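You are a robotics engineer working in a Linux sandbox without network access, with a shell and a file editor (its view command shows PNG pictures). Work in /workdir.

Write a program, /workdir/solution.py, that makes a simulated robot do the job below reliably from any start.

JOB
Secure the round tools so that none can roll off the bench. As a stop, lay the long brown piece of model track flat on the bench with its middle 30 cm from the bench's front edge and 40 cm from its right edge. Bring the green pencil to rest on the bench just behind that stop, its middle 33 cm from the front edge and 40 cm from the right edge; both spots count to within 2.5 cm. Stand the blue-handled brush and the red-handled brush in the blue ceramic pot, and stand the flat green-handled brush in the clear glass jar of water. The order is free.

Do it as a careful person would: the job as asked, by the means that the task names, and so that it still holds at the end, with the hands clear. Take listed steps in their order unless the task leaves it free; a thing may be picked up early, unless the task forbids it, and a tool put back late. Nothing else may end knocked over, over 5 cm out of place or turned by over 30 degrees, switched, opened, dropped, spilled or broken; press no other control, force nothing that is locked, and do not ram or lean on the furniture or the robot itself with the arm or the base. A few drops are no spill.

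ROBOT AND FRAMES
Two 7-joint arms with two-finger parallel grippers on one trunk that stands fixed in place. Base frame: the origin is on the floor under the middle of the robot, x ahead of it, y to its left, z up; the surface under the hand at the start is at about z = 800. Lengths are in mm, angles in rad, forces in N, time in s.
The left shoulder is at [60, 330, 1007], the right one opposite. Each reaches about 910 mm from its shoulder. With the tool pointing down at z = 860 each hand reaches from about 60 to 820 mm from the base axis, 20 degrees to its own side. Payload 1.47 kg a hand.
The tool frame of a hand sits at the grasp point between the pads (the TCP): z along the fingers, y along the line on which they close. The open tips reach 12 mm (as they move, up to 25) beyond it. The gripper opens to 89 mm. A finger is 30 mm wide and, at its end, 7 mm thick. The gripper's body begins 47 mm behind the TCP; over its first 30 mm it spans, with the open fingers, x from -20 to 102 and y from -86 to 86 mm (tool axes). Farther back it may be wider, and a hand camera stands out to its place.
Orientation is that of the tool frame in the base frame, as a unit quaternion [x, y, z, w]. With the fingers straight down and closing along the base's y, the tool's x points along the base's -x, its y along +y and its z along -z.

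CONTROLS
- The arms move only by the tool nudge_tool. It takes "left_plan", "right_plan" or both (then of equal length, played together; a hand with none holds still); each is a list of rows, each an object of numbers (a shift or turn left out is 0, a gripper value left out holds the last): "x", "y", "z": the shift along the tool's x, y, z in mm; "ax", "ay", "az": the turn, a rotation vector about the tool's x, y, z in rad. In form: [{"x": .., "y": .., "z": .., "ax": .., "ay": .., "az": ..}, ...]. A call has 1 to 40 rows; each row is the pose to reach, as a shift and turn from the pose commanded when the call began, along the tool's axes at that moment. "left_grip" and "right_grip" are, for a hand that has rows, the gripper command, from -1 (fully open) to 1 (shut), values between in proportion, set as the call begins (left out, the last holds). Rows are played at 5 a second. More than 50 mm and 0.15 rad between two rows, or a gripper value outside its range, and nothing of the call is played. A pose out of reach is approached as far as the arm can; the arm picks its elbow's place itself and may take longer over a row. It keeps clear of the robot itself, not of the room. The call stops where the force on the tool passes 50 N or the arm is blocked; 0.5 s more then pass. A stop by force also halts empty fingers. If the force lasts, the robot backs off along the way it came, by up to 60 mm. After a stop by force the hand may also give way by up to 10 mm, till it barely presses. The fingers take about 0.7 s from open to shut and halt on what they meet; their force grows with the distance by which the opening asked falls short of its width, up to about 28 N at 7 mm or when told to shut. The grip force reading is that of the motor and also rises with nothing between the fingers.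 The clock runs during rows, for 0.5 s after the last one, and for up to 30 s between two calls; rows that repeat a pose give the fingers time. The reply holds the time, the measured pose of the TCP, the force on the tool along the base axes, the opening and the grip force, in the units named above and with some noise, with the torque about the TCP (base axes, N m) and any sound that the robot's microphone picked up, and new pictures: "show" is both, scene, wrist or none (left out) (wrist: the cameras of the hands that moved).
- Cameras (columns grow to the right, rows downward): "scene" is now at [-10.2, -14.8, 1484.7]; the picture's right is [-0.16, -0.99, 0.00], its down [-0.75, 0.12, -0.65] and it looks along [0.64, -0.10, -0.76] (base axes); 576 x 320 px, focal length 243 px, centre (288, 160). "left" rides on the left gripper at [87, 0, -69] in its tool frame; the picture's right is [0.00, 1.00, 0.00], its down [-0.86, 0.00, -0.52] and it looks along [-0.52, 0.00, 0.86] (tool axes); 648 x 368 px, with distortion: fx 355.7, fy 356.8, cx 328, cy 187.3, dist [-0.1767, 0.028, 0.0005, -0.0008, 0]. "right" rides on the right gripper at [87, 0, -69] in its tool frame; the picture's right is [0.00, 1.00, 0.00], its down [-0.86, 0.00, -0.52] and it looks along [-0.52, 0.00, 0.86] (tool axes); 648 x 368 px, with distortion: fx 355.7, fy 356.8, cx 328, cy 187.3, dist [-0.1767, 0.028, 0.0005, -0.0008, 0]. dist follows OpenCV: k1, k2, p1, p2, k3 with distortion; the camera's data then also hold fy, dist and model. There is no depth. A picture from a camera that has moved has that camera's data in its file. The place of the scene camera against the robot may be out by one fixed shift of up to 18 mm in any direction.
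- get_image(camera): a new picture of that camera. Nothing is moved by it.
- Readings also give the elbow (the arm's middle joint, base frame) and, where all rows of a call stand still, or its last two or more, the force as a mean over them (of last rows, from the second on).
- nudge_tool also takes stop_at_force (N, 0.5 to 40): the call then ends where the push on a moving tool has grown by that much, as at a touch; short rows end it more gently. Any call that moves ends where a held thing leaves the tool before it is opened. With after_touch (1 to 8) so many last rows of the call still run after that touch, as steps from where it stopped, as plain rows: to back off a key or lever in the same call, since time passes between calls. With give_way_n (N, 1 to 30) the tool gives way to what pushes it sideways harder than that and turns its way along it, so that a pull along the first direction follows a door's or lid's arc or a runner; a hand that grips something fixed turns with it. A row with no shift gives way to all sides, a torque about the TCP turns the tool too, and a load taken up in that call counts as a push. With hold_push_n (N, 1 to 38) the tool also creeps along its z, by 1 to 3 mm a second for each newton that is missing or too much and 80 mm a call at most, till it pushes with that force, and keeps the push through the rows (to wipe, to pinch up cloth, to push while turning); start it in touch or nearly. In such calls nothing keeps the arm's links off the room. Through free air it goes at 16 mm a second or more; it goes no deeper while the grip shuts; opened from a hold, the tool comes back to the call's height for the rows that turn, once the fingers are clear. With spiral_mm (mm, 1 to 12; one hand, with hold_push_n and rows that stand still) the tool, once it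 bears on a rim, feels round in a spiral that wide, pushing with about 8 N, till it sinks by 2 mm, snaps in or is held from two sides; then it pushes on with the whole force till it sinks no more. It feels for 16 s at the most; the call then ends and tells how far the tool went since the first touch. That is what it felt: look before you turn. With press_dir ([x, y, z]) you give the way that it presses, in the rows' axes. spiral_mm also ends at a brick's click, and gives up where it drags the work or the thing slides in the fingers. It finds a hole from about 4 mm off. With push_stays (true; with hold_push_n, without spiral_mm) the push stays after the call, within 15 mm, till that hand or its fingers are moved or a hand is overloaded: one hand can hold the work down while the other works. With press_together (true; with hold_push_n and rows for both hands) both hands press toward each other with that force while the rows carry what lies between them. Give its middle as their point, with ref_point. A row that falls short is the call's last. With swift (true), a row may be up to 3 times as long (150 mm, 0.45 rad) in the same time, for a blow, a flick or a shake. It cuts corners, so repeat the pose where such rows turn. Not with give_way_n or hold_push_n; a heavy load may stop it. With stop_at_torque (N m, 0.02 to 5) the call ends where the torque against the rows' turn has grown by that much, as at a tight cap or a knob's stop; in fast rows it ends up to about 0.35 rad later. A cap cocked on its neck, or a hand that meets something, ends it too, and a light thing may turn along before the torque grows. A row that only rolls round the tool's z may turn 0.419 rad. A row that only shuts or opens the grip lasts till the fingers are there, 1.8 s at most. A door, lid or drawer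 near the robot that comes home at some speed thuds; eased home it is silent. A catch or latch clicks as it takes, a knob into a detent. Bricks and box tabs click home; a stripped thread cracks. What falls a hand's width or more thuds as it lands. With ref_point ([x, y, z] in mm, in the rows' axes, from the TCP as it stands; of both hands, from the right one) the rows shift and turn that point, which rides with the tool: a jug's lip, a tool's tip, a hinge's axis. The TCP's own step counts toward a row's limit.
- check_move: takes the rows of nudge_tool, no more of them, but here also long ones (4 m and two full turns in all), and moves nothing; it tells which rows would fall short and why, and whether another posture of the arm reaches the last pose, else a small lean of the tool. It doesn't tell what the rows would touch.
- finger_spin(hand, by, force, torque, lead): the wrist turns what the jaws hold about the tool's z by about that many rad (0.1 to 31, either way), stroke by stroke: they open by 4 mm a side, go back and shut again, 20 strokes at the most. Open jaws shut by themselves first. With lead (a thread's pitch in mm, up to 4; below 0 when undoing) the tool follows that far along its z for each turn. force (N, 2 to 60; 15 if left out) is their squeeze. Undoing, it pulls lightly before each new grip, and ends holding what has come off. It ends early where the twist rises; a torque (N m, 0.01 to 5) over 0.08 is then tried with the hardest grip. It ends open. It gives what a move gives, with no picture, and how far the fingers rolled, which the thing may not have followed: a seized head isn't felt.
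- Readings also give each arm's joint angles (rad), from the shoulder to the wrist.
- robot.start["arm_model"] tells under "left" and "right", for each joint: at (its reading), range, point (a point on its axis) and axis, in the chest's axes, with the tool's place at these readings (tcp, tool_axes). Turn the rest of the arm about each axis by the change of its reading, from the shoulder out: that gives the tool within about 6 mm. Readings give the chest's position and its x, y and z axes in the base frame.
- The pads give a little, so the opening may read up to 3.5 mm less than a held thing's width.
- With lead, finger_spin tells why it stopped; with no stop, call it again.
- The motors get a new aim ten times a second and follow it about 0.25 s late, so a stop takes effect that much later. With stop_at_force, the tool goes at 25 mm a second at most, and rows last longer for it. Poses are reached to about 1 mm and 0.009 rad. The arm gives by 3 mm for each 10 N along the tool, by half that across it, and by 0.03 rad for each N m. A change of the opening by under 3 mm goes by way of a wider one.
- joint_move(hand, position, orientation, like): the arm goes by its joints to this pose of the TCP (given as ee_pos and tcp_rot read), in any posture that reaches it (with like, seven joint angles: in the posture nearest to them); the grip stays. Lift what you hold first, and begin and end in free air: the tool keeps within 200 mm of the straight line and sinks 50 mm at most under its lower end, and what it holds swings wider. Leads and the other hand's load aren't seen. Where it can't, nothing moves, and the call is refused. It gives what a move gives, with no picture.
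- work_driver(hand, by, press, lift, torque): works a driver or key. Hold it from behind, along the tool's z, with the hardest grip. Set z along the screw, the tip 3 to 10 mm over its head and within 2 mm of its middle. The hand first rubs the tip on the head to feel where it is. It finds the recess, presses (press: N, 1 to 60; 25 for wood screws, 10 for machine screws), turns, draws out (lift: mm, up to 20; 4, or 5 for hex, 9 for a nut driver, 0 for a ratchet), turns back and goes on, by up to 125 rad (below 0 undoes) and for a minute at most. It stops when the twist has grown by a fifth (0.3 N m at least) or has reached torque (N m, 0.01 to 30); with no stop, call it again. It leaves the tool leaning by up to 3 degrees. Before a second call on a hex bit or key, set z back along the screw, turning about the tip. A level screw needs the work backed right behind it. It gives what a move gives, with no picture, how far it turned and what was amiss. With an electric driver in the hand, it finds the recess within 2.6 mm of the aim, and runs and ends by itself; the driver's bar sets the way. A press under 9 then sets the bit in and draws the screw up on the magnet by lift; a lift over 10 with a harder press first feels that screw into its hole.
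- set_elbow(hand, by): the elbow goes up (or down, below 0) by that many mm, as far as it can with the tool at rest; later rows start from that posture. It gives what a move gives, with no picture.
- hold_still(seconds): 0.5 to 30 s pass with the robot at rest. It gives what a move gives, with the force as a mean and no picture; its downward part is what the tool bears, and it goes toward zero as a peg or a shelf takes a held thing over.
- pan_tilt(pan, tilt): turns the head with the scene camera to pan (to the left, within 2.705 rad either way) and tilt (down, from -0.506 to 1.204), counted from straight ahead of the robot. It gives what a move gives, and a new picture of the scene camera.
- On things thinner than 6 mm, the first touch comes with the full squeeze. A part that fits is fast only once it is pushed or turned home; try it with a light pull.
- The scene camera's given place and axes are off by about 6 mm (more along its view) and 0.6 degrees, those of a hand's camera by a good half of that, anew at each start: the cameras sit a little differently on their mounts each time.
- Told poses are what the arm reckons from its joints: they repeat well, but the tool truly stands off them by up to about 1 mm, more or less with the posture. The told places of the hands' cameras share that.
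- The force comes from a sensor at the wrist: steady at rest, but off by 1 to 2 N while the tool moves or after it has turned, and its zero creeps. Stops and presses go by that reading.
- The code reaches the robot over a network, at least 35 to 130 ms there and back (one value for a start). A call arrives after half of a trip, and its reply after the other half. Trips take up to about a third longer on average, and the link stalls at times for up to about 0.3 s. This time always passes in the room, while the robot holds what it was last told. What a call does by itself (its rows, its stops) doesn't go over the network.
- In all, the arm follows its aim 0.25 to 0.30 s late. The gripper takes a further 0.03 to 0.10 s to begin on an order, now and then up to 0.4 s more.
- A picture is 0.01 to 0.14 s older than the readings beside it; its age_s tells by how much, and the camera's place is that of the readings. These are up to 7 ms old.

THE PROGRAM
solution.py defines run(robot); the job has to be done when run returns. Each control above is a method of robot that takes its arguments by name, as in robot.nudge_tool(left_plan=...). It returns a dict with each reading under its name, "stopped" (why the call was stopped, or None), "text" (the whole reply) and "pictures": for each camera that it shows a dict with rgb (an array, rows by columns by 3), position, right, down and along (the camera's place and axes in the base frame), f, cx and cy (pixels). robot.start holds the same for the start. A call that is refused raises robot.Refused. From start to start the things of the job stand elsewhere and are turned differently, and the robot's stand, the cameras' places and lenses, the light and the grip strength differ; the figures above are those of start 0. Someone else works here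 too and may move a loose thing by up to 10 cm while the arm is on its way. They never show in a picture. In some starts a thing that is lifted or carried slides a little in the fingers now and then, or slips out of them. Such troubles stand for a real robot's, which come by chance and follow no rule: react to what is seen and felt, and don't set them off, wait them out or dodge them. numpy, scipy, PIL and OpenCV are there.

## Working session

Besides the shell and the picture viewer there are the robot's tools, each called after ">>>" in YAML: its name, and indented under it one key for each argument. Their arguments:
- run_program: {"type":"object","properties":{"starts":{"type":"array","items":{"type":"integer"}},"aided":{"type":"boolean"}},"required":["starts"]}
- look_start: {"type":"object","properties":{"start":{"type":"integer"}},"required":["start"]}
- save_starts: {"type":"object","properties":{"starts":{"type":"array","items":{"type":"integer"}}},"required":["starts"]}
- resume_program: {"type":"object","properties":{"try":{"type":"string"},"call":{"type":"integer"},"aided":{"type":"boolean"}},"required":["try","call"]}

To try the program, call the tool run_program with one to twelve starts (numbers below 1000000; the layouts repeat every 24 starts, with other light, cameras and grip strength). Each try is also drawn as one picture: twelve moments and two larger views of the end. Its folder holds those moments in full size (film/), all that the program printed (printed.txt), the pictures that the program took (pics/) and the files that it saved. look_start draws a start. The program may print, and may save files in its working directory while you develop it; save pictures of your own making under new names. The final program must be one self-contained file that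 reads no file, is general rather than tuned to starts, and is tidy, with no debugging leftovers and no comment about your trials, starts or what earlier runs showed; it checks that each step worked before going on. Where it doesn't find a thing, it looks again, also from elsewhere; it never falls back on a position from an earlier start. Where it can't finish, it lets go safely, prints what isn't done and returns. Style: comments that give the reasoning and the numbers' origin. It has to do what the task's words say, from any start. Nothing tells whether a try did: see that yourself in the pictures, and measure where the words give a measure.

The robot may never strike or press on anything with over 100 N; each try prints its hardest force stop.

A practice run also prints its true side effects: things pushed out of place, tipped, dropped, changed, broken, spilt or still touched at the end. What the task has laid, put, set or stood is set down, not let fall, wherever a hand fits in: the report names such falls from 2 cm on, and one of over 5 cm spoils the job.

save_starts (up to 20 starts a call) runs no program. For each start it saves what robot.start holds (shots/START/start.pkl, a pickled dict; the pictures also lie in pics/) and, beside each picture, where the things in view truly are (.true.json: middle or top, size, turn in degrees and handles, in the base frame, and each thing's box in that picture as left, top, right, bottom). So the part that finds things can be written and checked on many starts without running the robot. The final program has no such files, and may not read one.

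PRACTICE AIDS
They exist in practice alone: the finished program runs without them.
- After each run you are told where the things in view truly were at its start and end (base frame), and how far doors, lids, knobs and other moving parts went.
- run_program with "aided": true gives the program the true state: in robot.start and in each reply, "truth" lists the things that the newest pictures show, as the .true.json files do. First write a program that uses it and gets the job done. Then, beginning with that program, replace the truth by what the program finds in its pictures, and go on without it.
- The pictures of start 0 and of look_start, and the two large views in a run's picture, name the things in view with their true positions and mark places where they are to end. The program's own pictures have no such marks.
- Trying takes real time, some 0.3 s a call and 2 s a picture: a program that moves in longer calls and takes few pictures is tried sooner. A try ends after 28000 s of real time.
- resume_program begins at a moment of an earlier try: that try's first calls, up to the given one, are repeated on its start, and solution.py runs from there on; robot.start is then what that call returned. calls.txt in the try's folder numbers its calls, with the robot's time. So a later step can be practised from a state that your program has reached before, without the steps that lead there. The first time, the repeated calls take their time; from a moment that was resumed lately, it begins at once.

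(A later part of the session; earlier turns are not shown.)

```bash
cd /workdir && wc -l src/*.py && cat src/a_head.py src/b_see.py
```

```text
  133 src/a_head.py
  377 src/b_see.py
  222 src/c_move.py
  166 src/d_plan.py
  513 src/e_job.py
 1411 total
"""Secure the round tools on the hobby bench.

The hand cameras survey the bench: its front and right edges, the five long things, the pot, the
jar and the height of whatever else stands there.  The track and the pencil are then laid on their
spots and the brushes are stood in their vessels.  Each thing is looked at again just before it is
taken and just after it is let go, and a last survey decides whether anything has to be redone.

Lengths are in mm, angles in rad, forces in N, all in the base frame unless "tool" is said.
"""
from dataclasses import dataclass

import cv2
import numpy as np
from scipy import ndimage
from scipy.spatial import cKDTree
from scipy.spatial.transform import Rotation

UP = np.array([0.0, 0.0, 1.0])
BENCH_Z = 800.0                 # given height of the bench top; grasps feel for the exact one
SIDE = {"left": 1, "right": -1}

# Colours are (log red/green, log blue/green) less the same for the bench's wood, which takes out
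# exposure, shadow and colour cast.  The values are medians measured on pictures of the materials.
WOOD, MAT, STEEL = (0.0, 0.0), (0.62, 0.76), (-0.15, 0.26)
GREEN, OLIVE, BLUE, RED = (-0.58, -0.17), (-0.37, -0.24), (-0.46, 0.68), (0.56, 0.17)
ERASER, GLAZE, WATER = (0.21, 0.23), (-0.47, 0.39), (-0.17, 0.13)


@dataclass(frozen=True)
class Kind:
    """A long thing.  Places on it are counted from its foot, the end that goes down in a vessel."""
    name: str
    length: float
    radius: float               # half its greatest width
    height: float               # of its axis over the bench
    paint: tuple                # colour by which it is spotted; None for the track, which is just dark
    parts: tuple                # (from, to, colour) as measured in close-up pictures
    hold_at: float              # where it is gripped
    vessel: str = None          # where it is to stand, or else ...
    spot: tuple = None          # ... where it is to lie: from the front edge, from the right edge


# Brushes stand on their handles in the dry pot, so that the bristles keep their shape; the one for
# the water goes in head first.  They are held near their balance point, on the thick part of the
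# handle, and high enough for the fingers to stay about 20 mm over the vessel's rim.
TRACK = Kind("track", 174, 8, 2, None, ((0, 174, None),), 87, spot=(300, 400))
PENCIL = Kind("pencil", 172, 4, 4, GREEN, ((0, 10, ERASER), (10, 24, STEEL), (24, 157, GREEN)), 86,
              spot=(330, 400))
FLAT_BRUSH = Kind("green-handled brush", 190, 5, 6, OLIVE, ((0, 46, STEEL), (46, 190, OLIVE)), 112, "jar")
BLUE_BRUSH = Kind("blue-handled brush", 180, 4, 4, BLUE, ((0, 132, BLUE), (132, 164, STEEL)), 98, "pot")
RED_BRUSH = Kind("red-handled brush", 170, 4.5, 4, RED, ((0, 121, RED), (121, 156, STEEL)), 96, "pot")
KINDS = (TRACK, PENCIL, FLAT_BRUSH, BLUE_BRUSH, RED_BRUSH)


@dataclass(frozen=True)
class Vessel:
    """A pot or jar; heights are over the bench."""
    name: str
    radius: float               # outside
    bore: float                 # radius inside
    rim: float
    floor: float
    outline: tuple              # radius, bottom and top of the tinted cylinder that pictures show of it


# The pot shows by its mouth, as its glazed outside mirrors the bench.  The jar shows by its water.
VESSELS = {"pot": Vessel("pot", 29, 24, 65, 4, (28.5, 65, 65)),
           "jar": Vessel("jar", 35, 29, 84, 6, (32, 0, 50))}


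@dataclass
class Rod:
    """Where a long thing is."""
    kind: Kind
    foot: np.ndarray
    along: np.ndarray           # unit vector from the foot to the other end
    score: float = 0.0          # how well it fits the pictures, about 1 at best

    def at(self, distance):
        return self.foot + np.multiply.outer(distance, self.along)

    @property
    def middle(self):
        return self.at(self.kind.length / 2)

    @property
    def yaw(self):
        return np.arctan2(self.along[1], self.along[0])

    def points(self):
        return self.at(np.linspace(0, self.kind.length, 24))

    def moved(self, by):
        return Rod(self.kind, apply(by, self.foot), by[:3, :3] @ self.along, self.score)


def unit(v):
    return v / np.maximum(np.linalg.norm(v, axis=-1, keepdims=True), 1e-9)


def heading(yaw, pitch=0.0):
    yaw, pitch = np.broadcast_arrays(yaw, pitch)
    return np.stack([np.cos(yaw) * np.cos(pitch), np.sin(yaw) * np.cos(pitch), np.sin(pitch)], -1)


def wrap(angle):
    return (angle + np.pi) % (2 * np.pi) - np.pi


def make_pose(position, axes):
    pose = np.eye(4)
    pose[:3, :3], pose[:3, 3] = axes, position
    return pose


def shifted(pose, by):
    return make_pose(pose[:3, 3] + by, pose[:3, :3])


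def apply(pose, points):
    return points @ pose[:3, :3].T + pose[:3, 3]


def grid(*axes):
    """All combinations of the given values, as one flat array for each."""
    return [a.ravel() for a in np.meshgrid(*axes, indexing="ij")]


def finger_reach(opening):
    """How far the tips stand beyond the TCP: 12 mm when open, 25 at most, 24 when shut (by touch)."""
    return 25.0 - (opening - 20.0) ** 2 / 370.0


# ---------------------------------------------------------------------------------------------
# Seeing

def likeness(colour, to, spread):
    """1 where a colour is the given one, falling to 0 around `spread` away from it."""
    return np.exp(-((colour[..., 0] - to[0]) ** 2 + (colour[..., 1] - to[1]) ** 2) / spread ** 2)


class View:
    """One picture with its camera, to be read at points of the base frame."""

    def __init__(self, picture, tool=None, opening=None, correction=(0, 0, 0), held=None):
        self.axes = np.array([picture["right"], picture["down"], picture["along"]], float)
        self.eye = np.asarray(picture["position"], float) + np.asarray(correction) @ self.axes
        self.focal = np.array([picture["f"], picture.get("fy", picture["f"])])
        self.centre = np.array([picture["cx"], picture["cy"]])
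        self.dist = np.asarray(picture.get("dist", np.zeros(5)), float)
        # The added 8 grey levels keep grain in the dark from looking like colour.
        log = np.log(cv2.GaussianBlur(np.asarray(picture["rgb"], np.float32), (0, 0), 0.7) + 8)
        colour = np.dstack([log[..., 0] - log[..., 1], log[..., 2] - log[..., 1], log.mean(-1)])
        wood = np.array([0.24, -0.29, 4.8], np.float32)         # its usual look
        wooden = likeness(colour, wood, 0.2) > 0.4
        if wooden.mean() > 0.05:
            wood = np.median(colour[wooden], axis=0)
        self.colour = colour - wood                             # two colour channels and log brightness
        self.open = np.ones(colour.shape[:2], np.uint8)         # 0 where the fingers, or what they hold, hide the view
        if tool is not None:
            self._mask_fingers(tool, opening)
        if held is not None:
            self._mask(apply(tool, np.concatenate([held.at(np.array([-5, held.kind.hold_at])) + (0, side, 0)
                                                   for side in (-held.kind.radius - 2, held.kind.radius + 2)])))

    def _mask(self, corners):
        cv2.fillConvexPoly(self.open, cv2.convexHull(self.project(corners)[0].astype(np.int32)), 0)

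    def _mask_fingers(self, tool, opening):
        tip = finger_reach(opening)
        for side in (-1, 1):
            for thickness, start, end in ((10, 3, -25), (17, -19, -45), (30, -38, -55)):
                corners = grid((-15, 17), side * (opening / 2 + np.array([-1, thickness])),
                               (tip + start, tip + end))
                self._mask(apply(tool, np.stack(corners, -1)))

    def bare(self):
        """1 where the picture shows nothing but the bench's wood or its mat."""
        plain = np.maximum(likeness(self.colour, WOOD, 0.13), likeness(self.colour, MAT, 0.25)) > 0.4
        return (plain & (self.colour[..., 2] > -1.3)).astype(np.float32)

    def project(self, points):
        """Pixels of points, and whether they lie in the picture."""
        local = (points - self.eye) @ self.axes.T
        depth = np.maximum(local[..., 2], 10.0)
        x, y = local[..., 0] / depth, local[..., 1] / depth
        r2 = np.minimum(x * x + y * y, 3.0)
        k1, k2, p1, p2, k3 = self.dist
        gain = 1 + r2 * (k1 + r2 * (k2 + r2 * k3))
        pixels = np.stack([x * gain + 2 * p1 * x * y + p2 * (r2 + 2 * x * x),
                           y * gain + 2 * p2 * x * y + p1 * (r2 + 2 * y * y)], -1) * self.focal + self.centre
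        inside = ((pixels >= 0) & (pixels <= np.array(self.open.shape[::-1]) - 1)).all(-1)
        return pixels, inside & (local[..., 2] > 10) & (r2 < 3.0)

    def read(self, points, layer=None):
        """Colours (or values of a layer of the picture's size) at points, and whether these are in sight."""
        pixels, inside = self.project(points)
        layer = self.colour if layer is None else layer
        count = inside.size
        table = np.zeros((-(-count // 1024) * 1024, 2), np.float32)     # remap wants a picture's shape
        table[:count] = pixels.reshape(-1, 2)
        table = table.reshape(-1, 1024, 2)
        values = cv2.remap(layer, table, None, cv2.INTER_LINEAR).reshape(-1, *layer.shape[2:])[:count]
        in_sight = cv2.remap(self.open, table, None, cv2.INTER_NEAREST).ravel()[:count] > 0
        return values.reshape(inside.shape + layer.shape[2:]), inside & in_sight.reshape(inside.shape)


def camera_correction(views, tool):
    """Shift of a hand camera on its mount (along its own axes), from where it sees the shut fingertips."""
    brightest = np.max([view.colour[..., 2] for view in views], axis=0)     # only the fingers stay dark
    tip = apply(tool, np.array([15.0, 0.0, finger_reach(0)]))
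    column, row = views[0].project(tip)[0]
    left, top = int(column) - 70, int(row) - 45
    patch = brightest[top:top + 75, left:left + 141]
    dark = patch < (np.percentile(patch, 5) + np.median(patch)) / 2
    labels, _ = ndimage.label(dark)
    widest = np.bincount(labels[-1][labels[-1] > 0], minlength=1).argmax()
    fingers = (labels == widest) & dark
    rows = np.flatnonzero(fingers.sum(1) > 20)
    if len(rows) < 8:
        return np.zeros(3)
    seen = np.array([left + np.nonzero(fingers[rows[2]:rows[2] + 12])[1].mean(), top + rows[0] - 0.5])
    shift = (np.array([column, row]) - seen) / views[0].focal * ((tip - views[0].eye) @ views[0].axes[2])
    return np.append(shift, 0) if np.abs(shift).max() < 11 else np.zeros(3)     # thrice the stated error


class Bench:
    """The bench's front right corner and its directions."""

    def __init__(self, corner, yaw):
        self.corner, self.yaw = corner, yaw
        self.back, self.left = heading(yaw), heading(yaw + np.pi / 2)

    def point(self, from_front, from_right):
        return self.corner + np.multiply.outer(from_front, self.back) + np.multiply.outer(from_right, self.left)

    def inset(self, points):
        """How far points lie inside the nearer of the two edges."""
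        return np.minimum((points - self.corner) @ self.back, (points - self.corner) @ self.left)


@dataclass
class Border:
    """A straight stretch in one picture with bright wood inside and something else outside, as it would lie
    if it were level with the bench."""
    length: float
    yaw: float                  # outward
    point: np.ndarray
    eye: np.ndarray


def find_borders(view, yaws):
    """The picture's longest border that faces one of these ways, and the long ones parallel to it."""
    below = np.append(view.eye[:2], BENCH_Z)
    offsets, run = np.arange(-150.0, 450.0, 2.0), np.arange(-400.0, 401.0, 8.0)
    rows, families = np.arange(10, len(offsets) - 12), []
    for yaw in yaws:
        normal, tangent = heading(yaw), heading(yaw + np.pi / 2)
        colour, ok = view.read(below + offsets[:, None, None] * normal + run[:, None] * tangent)
        # The floor is wood too, but darker.  A thing lying on the bench has bench again 24 mm beyond it.
        wood = likeness(colour, WOOD, 0.16) * np.clip((colour[..., 2] + 0.7) / 0.3, 0, 1) * ok
        step = [np.maximum((colour[rows - 2, :, 2] - colour[rows + gap, :, 2]) / 0.3,
                           (wood[rows - 2] - wood[rows + gap]) / 0.7) for gap in (2, 12)]
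        evidence = np.clip(np.minimum(*step), 0, 1) * wood[rows - 2] * wood[rows - 10] * ok[rows + 2]
        lengths = ndimage.uniform_filter1d(evidence.sum(1), 3) * 8
        peaks = np.flatnonzero((lengths == ndimage.maximum_filter1d(lengths, 21)) & (lengths > 60))
        families.append([Border(lengths[k], yaw, below + offsets[rows[k]] * normal
                                + np.average(run, weights=evidence[k] + 1e-6) * tangent, view.eye) for k in peaks])
    return max(families, key=lambda family: max((border.length for border in family), default=0))


def find_edge(views, yaws, parallax=0.0):
    """The yaw of an edge of the bench, and a point on it.

    Things on the bench make only short borders.  The floor makes long ones with the wall and with the robot's
    stand, but these lie outside the true edge, and the wall's shifts when the camera moves across it."""
    borders = [border for view in views for border in find_borders(view, yaws)]
    groups = []
    for border in borders:
        normal = heading(border.yaw)
        group = [other for other in borders if abs((other.point - border.point) @ normal) < 12]
        if border.length > 180 and len(group) > 1 and np.ptp([other.eye @ normal for other in group]) >= parallax:
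            weights = np.array([other.length for other in group])
            groups.append((weights.sum(), np.average([other.yaw for other in group], weights=weights ** 2),
                           np.average([other.point for other in group], axis=0, weights=weights)))
    longest = max((group[0] for group in groups), default=0)
    return min((group[1:] for group in groups if group[0] > 0.6 * longest),
               key=lambda edge: edge[1] @ heading(np.mean(yaws)), default=None)


def find_bench(views):
    """The front edge is long and gives the bench's turn; the right edge is square to it."""
    front = find_edge(views, np.pi + np.radians(np.arange(-20, 20.1, 1)))
    right = front and find_edge(views, front[0] + np.radians([89, 90, 91]), parallax=60)
    if right is None:
        return None
    back = -heading(front[0])
    return Bench(right[1] + ((front[1] - right[1]) @ back) * back, front[0] - np.pi)


def rod_scores(view, kind, feet, alongs, parts=None):
    """How well the picture shows the thing, or the given parts of it, at each of many places: the mean
    evidence, where 1 is a perfect fit and hidden stretches count as a little."""
    places, colours = zip(*[(place, colour) for a, b, colour in parts or kind.parts for place in np.arange(a + 1.5, b, 3.0)])
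    centres = feet[:, None] + np.array(places)[:, None] * alongs[:, None]
    across = unit(np.cross(alongs[:, None], centres - view.eye))
    middle, ok = view.read(centres)
    if kind.paint is None:
        middle = (middle + sum(view.read(centres + side * 5 * across)[0] for side in (-1, 1))) / 3
    else:
        expected = np.array(colours, np.float32)
        painted = (expected == np.float32(kind.paint)).all(1)
    evidence, judged = np.ones(ok.shape), np.zeros(ok.shape, bool)
    for side in (-1, 1):
        beside, seen = view.read(centres + side * (kind.radius + 4) * across)
        change = middle - beside
        if kind.paint is None:      # dark sleepers with wood showing between them
            fit = np.clip(-change[..., 2] / 0.4, 0, 1) * likeness(middle, (-0.03, 0.09), 0.3)
            fit *= np.maximum(likeness(beside, WOOD, 0.25), likeness(beside, MAT, 0.4))
        else:
            # Blur mixes a thin thing with its background, so its colour lies on the line from the
            # background's to its own: evidence is how far along that line, if it keeps near it.
            line = expected - beside[..., :2]
            size = np.maximum(np.linalg.norm(line, axis=-1), 0.15)
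            share = (change[..., :2] * line).sum(-1) / size ** 2
            astray = np.linalg.norm(change[..., :2] - np.clip(share, 0, 1.25)[..., None] * line, axis=-1)
            fit = np.clip(share / 0.8, 0, 1) * np.exp(-(astray / (0.06 + 0.22 * size)) ** 2)
            glint = np.clip(change[..., 2] / 0.3, 0, 1) * likeness(middle, (-0.24, 0.27), 0.15)
            fit = np.maximum(fit, 0.6 * glint * painted)
        evidence = np.where(seen, np.minimum(evidence, fit), evidence)
        judged |= seen
    return np.where(ok & judged, evidence, 0.2).mean(1)


def fit_lying(view, kind, middle, yaws, slides):
    """The best fit near a guess for a thing that lies on the bench, from coarse to fine."""
    middle = np.append(middle[:2], BENCH_Z + kind.height)
    best = None
    for yaw in yaws:
        centre = middle
        for slide, aside, turn in ((slides, np.arange(-3, 3.1, 1.5), np.arange(-0.06, 0.061, 0.03)),
                                   (np.arange(-6, 6.1, 2), np.arange(-2, 2.1, 1), np.arange(-0.03, 0.031, 0.015)),
                                   (np.arange(-2, 2.1, 1), np.arange(-1, 1.1, 0.5), np.arange(-0.01, 0.011, 0.005))):
            slide, aside, turn = grid(slide, aside, turn)
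            centres = centre + slide[:, None] * heading(yaw + turn) + aside[:, None] * heading(yaw + np.pi / 2)
            alongs = heading(yaw + turn)
            scores = rod_scores(view, kind, centres - alongs * kind.length / 2, alongs)
            k = scores.argmax()
            centre, yaw = centres[k], yaw + turn[k]
        if best is None or scores[k] > best.score:
            best = Rod(kind, centre - alongs[k] * kind.length / 2, alongs[k], scores[k])
    return best


def streaks(view, kind, bench):
    """Middles and yaws of the longest narrow patches of the thing's colour, in a map of the bench."""
    cell = 1.5
    below = np.append(view.eye[:2], BENCH_Z + kind.height)
    x, y = np.meshgrid(*[np.arange(-480, 480, cell)] * 2, indexing="ij")
    ground = below + np.stack([x, y, 0 * x], -1)
    colour, ok = view.read(ground)
    ok &= bench.inset(ground) > -25
    if kind.paint is None:
        light = cv2.GaussianBlur(np.where(ok, colour[..., 2], -1), (0, 0), 1.3)
        dark = cv2.morphologyEx(light, cv2.MORPH_BLACKHAT, np.ones((19, 19))) > 0.25
        mask = ndimage.binary_opening(dark & ok & (likeness(colour, WOOD, 0.3) > 0.4), np.ones((5, 5)))
    else:
        mask = ok & (likeness(colour, kind.paint, 0.26) > 0.4)
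    labels, _ = ndimage.label(mask, np.ones((3, 3)))
    found = []
    for label, box in enumerate(ndimage.find_objects(labels), 1):
        points = ground[box][labels[box] == label]
        if len(points) > 25:
            spread, directions = np.linalg.eigh(np.cov(points[:, :2].T))
            width, length = np.sqrt(12 * np.maximum(spread, 0))
            if length > 22 and width < min(3 * kind.radius + 4, length / 2.5):
                found.append((length, points.mean(0), np.arctan2(directions[1, 1], directions[0, 1])))
    return [streak[1:] for streak in sorted(found, key=lambda streak: -streak[0])[:3]]


def sightings(view, kind, bench):
    """Places where this picture shows the thing lying, the best first."""
    rods = []
    for middle, yaw in streaks(view, kind, bench):
        yaws, slides = (yaw, yaw + np.pi), np.arange(-84, 85, 6.0)
        rod = fit_lying(view, kind, middle, yaws, slides)
        if rod.score < 0.45 or bench.inset(rod.middle) < 0:
            continue
        if kind in (PENCIL, FLAT_BRUSH):        # both are green: the better fit says which this is
            twin = FLAT_BRUSH if kind is PENCIL else PENCIL
            if fit_lying(view, twin, middle, yaws, slides).score > rod.score:
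                continue
        rods.append(rod)
    return sorted(rods, key=lambda rod: -rod.score)


def find_lying(views, kind, bench):
    """The thing where most pictures agree on it, as the clearest and nearest of them shows it.  It takes
    two of them: a standing brush can pass for a lying one, but at another place in each picture."""
    seen = [(rod, view) for view in views for rod in sightings(view, kind, bench)]
    groups = [[(rod, view) for rod, view in seen if np.linalg.norm(rod.middle - other.middle) < 35]
              for other, _ in seen]
    groups = [group for group in groups if len({view for _, view in group}) > 1]
    if not groups:
        return None
    group = max(groups, key=lambda members: sum(rod.score ** 3 for rod, _ in members))
    return max(group, key=lambda m: m[0].score - np.linalg.norm(m[0].middle - m[1].eye) / 1500)[0]


def parts_over_rim(kind):
    """The parts of a brush that stick out of its vessel, the painted one first."""
    start = 1.1 * (VESSELS[kind.vessel].rim - VESSELS[kind.vessel].floor)
    return [(max(a, start), b, colour) for a, b, colour in kind.parts if b > start]


def handle_scores(views, rod):
    """How well each picture shows the upper handle of a brush there, in rising order.  The ferrule is left
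    out, as it mirrors its surroundings."""
    handle = parts_over_rim(rod.kind)[:1]
    return np.sort([rod_scores(view, rod.kind, rod.foot[None], rod.along[None], handle)[0] for view in views])


def find_standing(views, kind, centre):
    """The best fit for a brush that reaches the vessel's floor and sticks out of its mouth, if two
    pictures show it."""
    vessel = VESSELS[kind.vessel]
    views = [view for view in views if view.project(centre + (vessel.rim + 30) * UP)[1]]

    def best_of(yaw, lean, aside, ahead):
        alongs = heading(yaw, np.pi / 2 - lean)
        feet = (centre + vessel.floor * UP + aside[:, None] * heading(yaw + np.pi / 2)
                + (ahead - (vessel.rim - vessel.floor) * np.tan(lean) / 2)[:, None] * heading(yaw))
        scores = np.sort([rod_scores(view, kind, feet, alongs, parts_over_rim(kind)) for view in views], axis=0)
        k = scores[-3:].sum(0).argmax()
        return (yaw[k], lean[k], aside[k], ahead[k]), Rod(kind, feet[k], alongs[k], scores[-2, k])

    if len(views) < 2:
        return None
    found, rod = best_of(*grid(np.arange(0, 6.28, 0.06), np.arange(0.03, 0.76, 0.06), np.arange(-12, 13, 4.0), 0.0))
    for steps in ((0.04, 0.03, 2.0, 3.0), (0.015, 0.012, 1.0, 1.5)):
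        found, rod = best_of(*grid(*[value + step * np.arange(-2, 3) for value, step in zip(found, steps)]))
    return rod if handle_scores(views, rod)[-2] > 0.5 else None


def vessel_scores(view, vessel, centres):
    """For each place on the bench: the vessel's tint just inside its outline less that just outside, as a
    mean over what is in sight of it (which should be two thirds at least)."""
    if vessel.name == "jar":    # water dulls the red of whatever is behind it, by 0.06 to 0.2
        tint = np.clip(-view.colour[..., 0], 0, 0.2) / 0.06 * np.minimum(1, 2 * likeness(view.colour, WATER, 0.17))
    else:
        tint = np.minimum(1, 1.5 * likeness(view.colour, GLAZE, 0.22))
    radius, bottom, top = vessel.outline
    rays = heading(np.arange(24) * np.pi / 12)
    facing = (view.eye - centres) @ rays.T > radius         # there the outline is the bottom's circle
    axis = centres[:, None] + np.where(facing, bottom, top)[..., None] * UP
    (inner, outer), ok = view.read(np.array([axis + (radius + gap) * rays for gap in (-2.7, 2.7)]), tint)
    ok = ok.all(0)
    return (np.clip(inner - outer, -1, 1) * ok).sum(1) / np.maximum(ok.sum(1), 16)


def find_vessel(views, vessel, centres, step):
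    """The best of the given places (`step` apart) over all pictures, refined in each that shows it."""
    total = sum(np.maximum(vessel_scores(view, vessel, centres), 0) ** 2 for view in views)
    guess = centres[total.argmax()]
    x, y = grid(*[np.arange(-step - 8, step + 8.1)] * 2)
    near = guess + np.stack([x, y, 0 * x], -1)
    fits = []
    for view in views:
        scores = vessel_scores(view, vessel, near)
        if scores.max() > 0.55:
            fits.append((scores.max() ** 2 / np.linalg.norm(view.eye - guess) ** 2, near[scores.argmax()]))
    if not fits:
        return None
    weights, places = zip(*fits)
    return np.average(places, axis=0, weights=weights)


class Relief:
    """An upper bound on the height of whatever stands on the bench.  Space through which a camera
    has seen bare wood or mat is empty; the rest of each column is taken to be full."""
    CELL, TOP = 8.0, 330.0

    def __init__(self, bench):
        x, y = np.meshgrid(np.arange(100, 1050, self.CELL), np.arange(-620, 850, self.CELL), indexing="ij")
        self.ground = np.stack([x, y, np.full_like(x, BENCH_Z)], -1)
        self.levels = np.concatenate([np.arange(3, 120, 6.0), np.arange(130, self.TOP + 1, 25.0)])
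        self.height = np.where(bench.inset(self.ground) > 8, self.TOP, 0.0)

    def carve(self, view):
        bare = cv2.morphologyEx(view.bare(), cv2.MORPH_CLOSE, np.ones((3, 3)))
        bare = cv2.erode(bare, np.ones((7, 7)))         # allows for the camera's error
        todo = self.height > 0
        values, ok = view.read(self.ground[todo][:, None] + self.levels[:, None] * UP, bare)
        empty = ok & (values > 0.5)
        lowest = np.where(empty.any(1), self.levels[empty.argmax(1)] - self.levels[0], self.TOP)
        self.height[todo] = np.minimum(self.height[todo], lowest)

    def forget(self, points, radius):
        """Takes out a thing whose shape is known."""
        near = cKDTree(np.atleast_2d(points)[:, :2]).query(self.ground[..., :2])[0] < radius
        self.height[near] = 0

    def points(self):
        """Points all over the top and the sides of what is left."""
        lower = ndimage.minimum_filter(self.height, 3)
        drop = np.arange(0, self.TOP, self.CELL)
        i, j, k = np.nonzero((self.height[..., None] - drop >= np.maximum(lower, 3)[..., None]))
        return self.ground[i, j] + (self.height[i, j] - drop[k])[:, None] * UP
```

```bash
cd /workdir && cat src/c_move.py src/d_plan.py
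```

```text
# ---------------------------------------------------------------------------------------------
# Moving

class Setback(Exception):
    """A step did not work out; the scene has to be looked at again."""


def tool_axes(yaw, tilt=0.0):
    """Fingers down with the hand camera toward `yaw`, then swung that way by `tilt`."""
    x, z = heading(yaw, tilt), heading(yaw, tilt - np.pi / 2)
    return np.stack([x, np.cross(z, x), z], -1)


def tool_pose(held, foot, yaw, pitch):
    """The pose that brings a held thing's foot to `foot` and its length to the given direction, with
    the fingers closing level and coming from above."""
    def frame(along, side):
        side = unit(side - (side @ along) * along)
        return np.stack([along, side, np.cross(along, side)], -1)

    in_tool = frame(held.along, np.array([0.0, 1.0, 0.0]))
    both = [frame(heading(yaw, pitch), heading(yaw + turn)) @ in_tool.T for turn in (-np.pi / 2, np.pi / 2)]
    axes = min(both, key=lambda a: a[2, 2])
    return make_pose(foot - axes @ held.foot, axes)


def look_pose(axes, target, distance):
    """The pose with these axes in which the hand camera (its place and view are given) aims at a point."""
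    return make_pose(target - axes @ (np.array([87, 0, -69]) + distance * np.array([-0.52, 0, 0.86])), axes)


def shoulder_of(hand):
    return np.array([60.0, 330.0 * SIDE[hand], 1007.0])


def arm_shape(hand, poses):
    """A rough posture with the elbow up, for ranking poses before the robot is asked about them.
    Link lengths are from robot.start["arm_model"].  Gives the ease (1 is comfortable, 0 at a
    limit), the angle of the last joint, and the wrist's place and the forearm's direction."""
    shoulder = shoulder_of(hand)
    x, z = poses[..., :3, 0], poses[..., :3, 2]
    flange = poses[..., :3, 3] - 247 * z
    wrist = flange - 76 * unit(flange - shoulder)
    for _ in range(4):
        reach = np.linalg.norm(wrist - shoulder, axis=-1, keepdims=True)
        out = unit(wrist - shoulder)
        hinge = unit(np.cross(UP + [0, 0.3 * SIDE[hand], 0], out))      # the elbow keeps a little outward
        bend = np.arccos(np.clip((351 ** 2 + reach ** 2 - 298 ** 2) / (2 * 351 * reach), -1, 1)) + 0.22
        forearm = out * np.cos(bend) + np.cross(hinge, out) * np.sin(bend)
        axis = np.cross(forearm, z)
        offset = np.cross(z, unit(axis * np.where((axis * hinge).sum(-1, keepdims=True) < 0, -1, 1)))
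        wrist = flange - 76 * offset
    roll = -SIDE[hand] * np.arctan2((np.cross(offset, x) * z).sum(-1), (offset * x).sum(-1))
    nod = np.arccos(np.clip((forearm * z).sum(-1), -1, 1))
    reach = np.linalg.norm(wrist - shoulder, axis=-1)
    ease = np.min([(645 - reach) / 50, (reach - 220) / 80, (3.05 - abs(roll)) / 0.45, (2.9 - nod) / 0.4,
                   nod / 0.45 + 0.1], axis=0)
    return np.minimum(ease, 1), roll, wrist, forearm


def drawn_in(hand, pose):
    """The pose, moved toward the shoulder by up to 100 mm if the arm would have to stretch for it."""
    inward = unit((shoulder_of(hand) - pose[:3, 3]) * (1, 1, 0))
    poses = np.array([shifted(pose, distance * inward) for distance in range(0, 101, 10)])
    stretched = np.linalg.norm(arm_shape(hand, poses)[2] - shoulder_of(hand), axis=-1) > 610
    return poses[min(stretched.sum(), len(poses) - 1)]


def glide(hand, start, end):
    """Poses from one to another in a straight line.  The fingers' lean and the turn about them change
    evenly, and the turn goes the way round that keeps the last joint off its ends."""
    def split(axes):
        lean = np.cross(-UP, axes[:, 2])
        lean = unit(lean) * np.arctan2(np.linalg.norm(lean), -axes[2, 2])
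        x = Rotation.from_rotvec(-lean).apply(axes[:, 0])
        return lean, np.arctan2(x[1], x[0])

    (lean0, turn0), (lean1, turn1) = split(start[:3, :3]), split(end[:3, :3])
    short = wrap(turn1 - turn0)
    ways = []
    for turn in (short, short - np.copysign(2 * np.pi, short)):
        count = max(np.linalg.norm(end[:3, 3] - start[:3, 3]) / 30, (abs(turn) + np.linalg.norm(lean1 - lean0)) / 0.13)
        t = np.linspace(0, 1, int(count) + 2)
        poses = np.tile(np.eye(4), (len(t), 1, 1))
        poses[:, :3, 3] = start[:3, 3] + np.outer(t, end[:3, 3] - start[:3, 3])
        poses[:, :3, :3] = Rotation.from_rotvec(lean0 + np.outer(t, lean1 - lean0)).as_matrix() @ tool_axes(turn0 + t * turn)
        ways.append((np.abs(np.unwrap(arm_shape(hand, poses)[1])).max() + 0.1 * abs(turn), poses))
    return min(ways, key=lambda way: way[0])[1]


class Room:
    """Everything that the hand and what it holds have to keep clear of, as a cloud of points."""

    def __init__(self, points):
        self.tree = cKDTree(points)

    @staticmethod
    def balls(hand, poses, opening, held):
        """Centres and radii of balls that cover fingers, gripper, camera, wrist and forearm (from the
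        given sizes and from pictures of the hand) and the held thing."""
        half, tip = opening / 2, finger_reach(opening)
        half_hand = [(x, half + 3.5, tip - back, 4) for x in (-11, 0, 11) for back in (4, 15)]
        half_hand += [(x, half + 6, tip - back, 7) for x in (-9, 9) for back in (28, 40)]
        half_hand += [(0, half + 16, tip - 60, 17), (0, half + 22, tip - 85, 22), (0, 12, -67, 20),
                      (0, 28, -105, 40), (0, 28, -140, 40)]
        balls = half_hand + [(x, -y, z, r) for x, y, z, r in half_hand]
        balls += [(84, 0, -72, 27), (52, 0, -95, 20), (0, 0, -185, 46), (0, 0, -250, 55)]
        if held is not None:
            balls += [(*point, held.kind.radius) for point in held.points()]
        balls = np.array(balls, float)
        centres = np.einsum("...ij,kj->...ki", poses[..., :3, :3], balls[:, :3]) + poses[..., None, :3, 3]
        _, _, wrist, forearm = arm_shape(hand, poses)
        arm = wrist[..., None, :] - np.array([[0], [90], [180]]) * forearm[..., None, :]
        return np.concatenate([centres, arm], -2), np.append(balls[:, 3], [50] * 3)

    def clearance(self, hand, poses, opening, held=None):
        """The smallest gap in each pose, as far as it is under 40 mm."""
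        centres, radii = self.balls(hand, np.asarray(poses), opening, held)
        gaps = [self.tree.query(centres[..., radii == r, :], distance_upper_bound=r + 40)[0].min(-1) - r
                for r in np.unique(radii)]
        return np.minimum(np.min(gaps, axis=0), 40)

    def route(self, hand, start, end, opening, held=None):
        """A glide that rises over what is in its way.  A held thing is carried low, so that it would not
        fall far.  It ends right above `end` if that is hemmed in; None if there is no way over."""
        poses = glide(hand, start, end)
        centres, radii = self.balls(hand, poses, opening, held)
        floor, margin = (70, 22) if held is None else (26, 18)
        need = np.maximum(0, BENCH_Z + floor - (centres[..., 2] - radii).min(-1))
        for _ in range(25):
            blocked = self.clearance(hand, [shifted(p, n * UP) for p, n in zip(poses, need)], opening, held) < margin
            if not blocked.any():
                need = ndimage.maximum_filter1d(need, 3)        # be up before the obstacle comes
                return [shifted(p, n * UP) for p, n in zip(poses, need)]
            need += 12 * blocked
        return None


class Hands:
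    """The robot's controls in terms of poses in the base frame."""

    def __init__(self, robot):
        self.robot, self.now = robot, robot.start
        self.correction = {}        # hand: shift of its camera on the mount

    def pose(self, hand):
        return make_pose(self.now[hand + "_ee_pos"], Rotation.from_quat(self.now[hand + "_tcp_rot"]).as_matrix())

    def opening(self, hand):
        return self.now[hand + "_grip_width"]

    def view(self, hand, held=None):
        picture = self.robot.get_image(camera=hand)["pictures"][hand]
        return View(picture, self.pose(hand), self.opening(hand), self.correction[hand], held)

    @staticmethod
    def _size(a, b, step, turn):
        """The distance between two poses, in rows of the given size."""
        return max(np.linalg.norm(b[:3, 3] - a[:3, 3]) / step,
                   Rotation.from_matrix(a[:3, :3].T @ b[:3, :3]).magnitude() / turn)

    def _steps(self, hand, way, step, turn):
        steps, last = [], self.pose(hand)
        for pose in way:
            count = max(1, int(np.ceil(self._size(last, pose, step, turn))))
            spin = Rotation.from_matrix(last[:3, :3].T @ pose[:3, :3]).as_rotvec()
            for t in np.arange(1, count + 1) / count:
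                steps.append(make_pose(last[:3, 3] + t * (pose[:3, 3] - last[:3, 3]),
                                       last[:3, :3] @ Rotation.from_rotvec(t * spin).as_matrix()))
            last = pose
        return steps

    def _rows(self, hand, poses):
        back, rows, last = np.linalg.inv(self.pose(hand)), [], np.zeros(3)
        for move in (back @ pose for pose in poses):
            # Past half a turn the rotation vector must not flip, or the row would mean the other way round.
            turn = Rotation.from_matrix(move[:3, :3]).as_rotvec()
            last = min(turn, turn - 2 * np.pi * unit(turn), key=lambda v: np.linalg.norm(v - last))
            rows.append(dict(zip(("x", "y", "z", "ax", "ay", "az"), map(float, (*move[:3, 3], *last)))))
        return rows

    def can(self, hand, *legs):
        """Asks the robot whether the arm can follow these ways, one after the other, from where it is."""
        stride = 1
        while len(poses := [pose for leg in legs for pose in list(leg)[::-stride][::-1]]) > 40:
            stride += 1
        try:
            reply = self.robot.check_move(**{hand + "_plan": self._rows(hand, poses)})
        except self.robot.Refused:
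            return False
        return "fall short" not in reply["text"]

    def play(self, ways, opening=None, step=35.0, turn=0.135, **options):
        """Moves one or both hands through lists of poses; gives the reason if the robot stopped early."""
        steps = {hand: self._steps(hand, way, step, turn) for hand, way in ways.items()}
        count = max(map(len, steps.values()))
        for first in range(0, count, 40):
            for hand, poses in steps.items():
                poses = poses + poses[-1:] * (count - len(poses))
                options[hand + "_plan"] = self._rows(hand, poses[first:first + 40])
                if opening is not None:
                    options[hand + "_grip"] = 1 - opening / 44.5        # -1 is 89 mm, 1 is shut
            self.now = self.robot.nudge_tool(**options)
            if self.now["stopped"]:
                return self.now["stopped"]
        return None

    def move(self, hand, way, opening=None, **options):
        """A move through free air, which has to arrive."""
        stopped = self.play({hand: way}, opening, **options)
        if stopped or self._size(self.pose(hand), way[-1], 15, 0.08) > 1:
            raise Setback(f"the {hand} hand did not get there: {stopped or 'out of reach'}")

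    def feel(self, hand, way, step, force):
        """A slow move that ends at a touch; tells whether it did."""
        return self.play({hand: way}, step=step, turn=0.03, stop_at_force=force) is not None

    def grip(self, hand, opening):
        """Works the fingers where the hand is, and waits for them."""
        self.play({hand: [self.pose(hand)] * 5}, opening)


# ---------------------------------------------------------------------------------------------
# Planning

LOOK_DISTANCE = 250.0       # from here a 190 mm thing fits in a hand camera's picture, at 0.7 mm a pixel
HOVER = 28.0                # height of the last look before a grasp, and of the lift after it
PLAY = 12.0                 # the fingers open by this much more to let go
SLIDE = 20.0                # extra height over a rim, in case a brush has slid in the fingers
GOAL_TOLERANCE = 14.0       # leaves 11 of the 25 mm allowed for the error of measuring


@dataclass(frozen=True)
class Grasp:
    """How a hand takes a thing.  `tilt` swings the fingers toward the camera's side, on which the
    foot is if `facing` is 1; `at` is the place along the thing."""
    hand: str
    facing: int
    tilt: float
    at: float
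    opening: float

    def pose(self, rod):
        """The lowest corner of the 30 mm wide tips is on the bench, beside the place."""
        axes = tool_axes(rod.yaw + np.pi * (self.facing > 0), self.tilt)
        corner = np.array([-15 * np.sign(self.tilt), 0, finger_reach(self.opening)])
        return make_pose(np.append(rod.at(self.at)[:2], BENCH_Z) - axes @ corner, axes)

    def look(self, rod):
        """Seen from right over its line, the thing's height does not falsify where it lies."""
        return drawn_in(self.hand, look_pose(self.pose(rod)[:3, :3], rod.middle, LOOK_DISTANCE))


@dataclass
class Delivery:
    """Where a held thing goes: the hand comes to `approach`, goes on by `entry` and lets go at `final`."""
    cost: float
    approach: np.ndarray
    entry: np.ndarray
    final: np.ndarray
    away: np.ndarray

    def legs(self):
        return [[self.approach], [self.entry], [self.final], [self.away]]


def effort(room, hand, poses, opening, held=None):
    """A cost for short sequences of poses (the last axis but two) that grows near the arm's limits and
    near obstacles; infinite where it is hopeless."""
    poses = np.asarray(poses)
    ease = arm_shape(hand, poses)[0].min(-1)
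    gap = np.full(ease.shape, -1.0)
    hopeful = ease > -0.25
    if hopeful.any():
        gap[hopeful] = room.clearance(hand, poses[hopeful], opening, held).min(-1)
    return np.where(gap > 1, (1 - ease) ** 2 + 1.5 * np.exp(-np.maximum(gap, 0) / 9), np.inf)


def grasps(room, rod, to_stand, misses):
    """Ways to take a thing, with their costs, the best first.

    A brush that is to stand is taken with the fingers slanting toward its foot: upright, it then has
    the hand slanting down to it, well over the clutter, and its foot in the camera's view.  For anything
    else straight down is best, since the whole width of the pads bears.  `misses` are the points at
    which a grasp has already failed."""
    kind = rod.kind
    if to_stand:
        styles = [(1, 0.65, 0), (1, 0.5, 0.1), (1, 0.3, 0.45)]
        places = (0, -7, 8)
    else:
        styles = [(facing, tilt, 1.5 * abs(tilt)) for facing in (1, -1) for tilt in (0, 0.3, 0.6, -0.3, -0.6)]
        places = (0, -18, 18, -36, -50)
    options = [(Grasp(hand, facing, tilt, kind.hold_at + place, 2 * kind.radius + slack),
                cost + abs(place) / 70 + (24 - slack) / 40)
               for hand in SIDE for facing, tilt, cost in styles for place in places for slack in (24, 15)]
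    found = []
    for grasp, cost in options:
        pose = grasp.pose(rod)
        poses = [shifted(pose, lift * UP) for lift in (0, 14, HOVER, 55)]
        cost += effort(room, grasp.hand, [poses], grasp.opening)[0]
        cost += abs(pose[1, 3] - shoulder_of(grasp.hand)[1]) / 1200       # rather not across the body
        cost += sum(np.linalg.norm(rod.at(grasp.at) - miss) < 10 for miss in misses)
        if np.isfinite(cost):
            found.append((cost, grasp))
    # Of those that differ only in place and opening, the best is enough.
    best = {}
    for cost, grasp in sorted(found, key=lambda option: option[0]):
        best.setdefault((grasp.hand, grasp.facing, grasp.tilt), (cost, grasp))
    return list(best.values())


def vantage_points(rod):
    """Grasps that serve only to look at a thing, those from which that is easiest first."""
    options = [Grasp(hand, facing, tilt, rod.kind.hold_at, 2 * rod.kind.radius)
               for tilt in (0.3, 0, 0.6, -0.3) for facing in (1, -1) for hand in SIDE]
    return sorted(options, key=lambda g: -arm_shape(g.hand, look_pose(g.pose(rod)[:3, :3], rod.middle, LOOK_DISTANCE))[0])


def laying_poses(final):
    return [shifted(final, lift * UP) for lift in (HOVER, 10, 0, 60)]


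def layings(room, hand, held, middles, yaws):
    """Ways to lay a held thing down with its middle at each of the places, turned as given."""
    finals = np.array([tool_pose(held, middle + held.kind.height * UP - held.kind.length / 2 * heading(yaw), yaw, 0)
                       for middle, yaw in zip(middles, yaws)])
    poses = np.array([laying_poses(final) for final in finals])
    costs = effort(room, hand, poses, 2 * held.kind.radius + PLAY, held)
    return [Delivery(cost, *way) for cost, way in zip(costs, poses)]


def room_in_vessel(vessel, centre, kind, yaw, lean, others):
    """Where a leaning brush best enters the mouth, where its foot then goes, and how much room it has
    from the wall and from the brushes that already stand there."""
    x, y = grid(*[np.arange(-15, 16, 2.5)] * 2)
    offsets = np.stack([x, y, 0 * x], -1)
    half = (vessel.rim - vessel.floor) * np.tan(lean) / 2 * heading(yaw)
    entries, ends = centre + offsets + (vessel.rim + 10) * UP, centre + offsets - half + vessel.floor * UP
    gap = vessel.bore - kind.radius - np.maximum(*[np.linalg.norm(offsets + s * half, axis=1) for s in (-1, 1)])
    feet = entries[:, None] + np.linspace(0, 1, 9)[:, None] * (ends - entries)[:, None]
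    points = feet[:, :, None] + np.arange(0, kind.length, 10.0)[:, None] * heading(yaw, np.pi / 2 - lean)
    for other in others:
        nearest = other.at(np.clip((points - other.foot) @ other.along, 0, other.kind.length))
        # Handles are thin down there, and brushing past one does no harm: count 4 mm for both.
        gap = np.minimum(gap, np.linalg.norm(points - nearest, axis=-1).min((1, 2)) - 4)
    k = gap.argmax()
    return entries[k], ends[k], gap[k]


def standing_places(kind, centre, others):
    """Yaw, lean, entry, end and cost of each way to put a brush into its vessel.

    Left alone, a brush leans on the rim by about 0.6 rad.  It is let go at 0.38 rad, from which it sinks by
    10 mm, or at 0.24 rad (17 mm) where room is short."""
    places = []
    for yaw, lean in zip(*grid(np.arange(24) * np.pi / 12, (0.38, 0.24))):
        entry, end, gap = room_in_vessel(VESSELS[kind.vessel], centre, kind, yaw, lean, others)
        if gap > 1.5:
            places.append((yaw, lean, entry, end, 2 * (0.38 - lean) + 2 * np.exp(-gap / 4)))
    return places


def sighting_pose(hand, centre, yaw):
    """From where a hand with a brush looks at the vessel: as nearly from above as the arm's reach allows, and
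    so that the picture has it 60 pixels over the middle, clear of the fingers, and 70 beside the brush."""
    tilts, asides = grid((-0.15, -0.3, -0.45, -0.6), (-50, 50))
    poses = np.array([look_pose(axes, centre + 45 * UP + axes @ (-36, aside, -22), LOOK_DISTANCE)
                      for axes, aside in zip(tool_axes(yaw + np.pi, tilts), asides)])
    return poses[np.argmax(arm_shape(hand, poses)[0] + tilts)]


def standings(room, hand, held, centre, places):
    """Ways to stand a held brush at each of those places.  The hand first stops to look at the vessel, then
    turns the brush up over the mouth.  It leaves backward along its fingers."""
    ways, swings = [], []
    for yaw, lean, entry, end, _ in places:
        over, final = (tool_pose(held, foot, yaw, np.pi / 2 - lean) for foot in (entry, end))
        look, high = sighting_pose(hand, centre, yaw), shifted(over, SLIDE * UP)
        look = shifted(look, max(0, entry[2] + SLIDE - apply(look, held.foot)[2]) * UP)
        ways.append([look, over, final, shifted(final, -45 * final[:3, 2])])
        swings.append([look, (look + high) / 2, high])
    if not ways:
        return []
    poses = np.array([way + [(way[1] + way[2]) / 2, shifted(way[3], 50 * UP)] for way in ways])
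    costs = effort(room, hand, poses, 2 * held.kind.radius + PLAY) + 0.3 * effort(room, hand, swings, 10, held)
    return [Delivery(cost + place[-1], *way) for cost, place, way in zip(costs, places, ways)]
```

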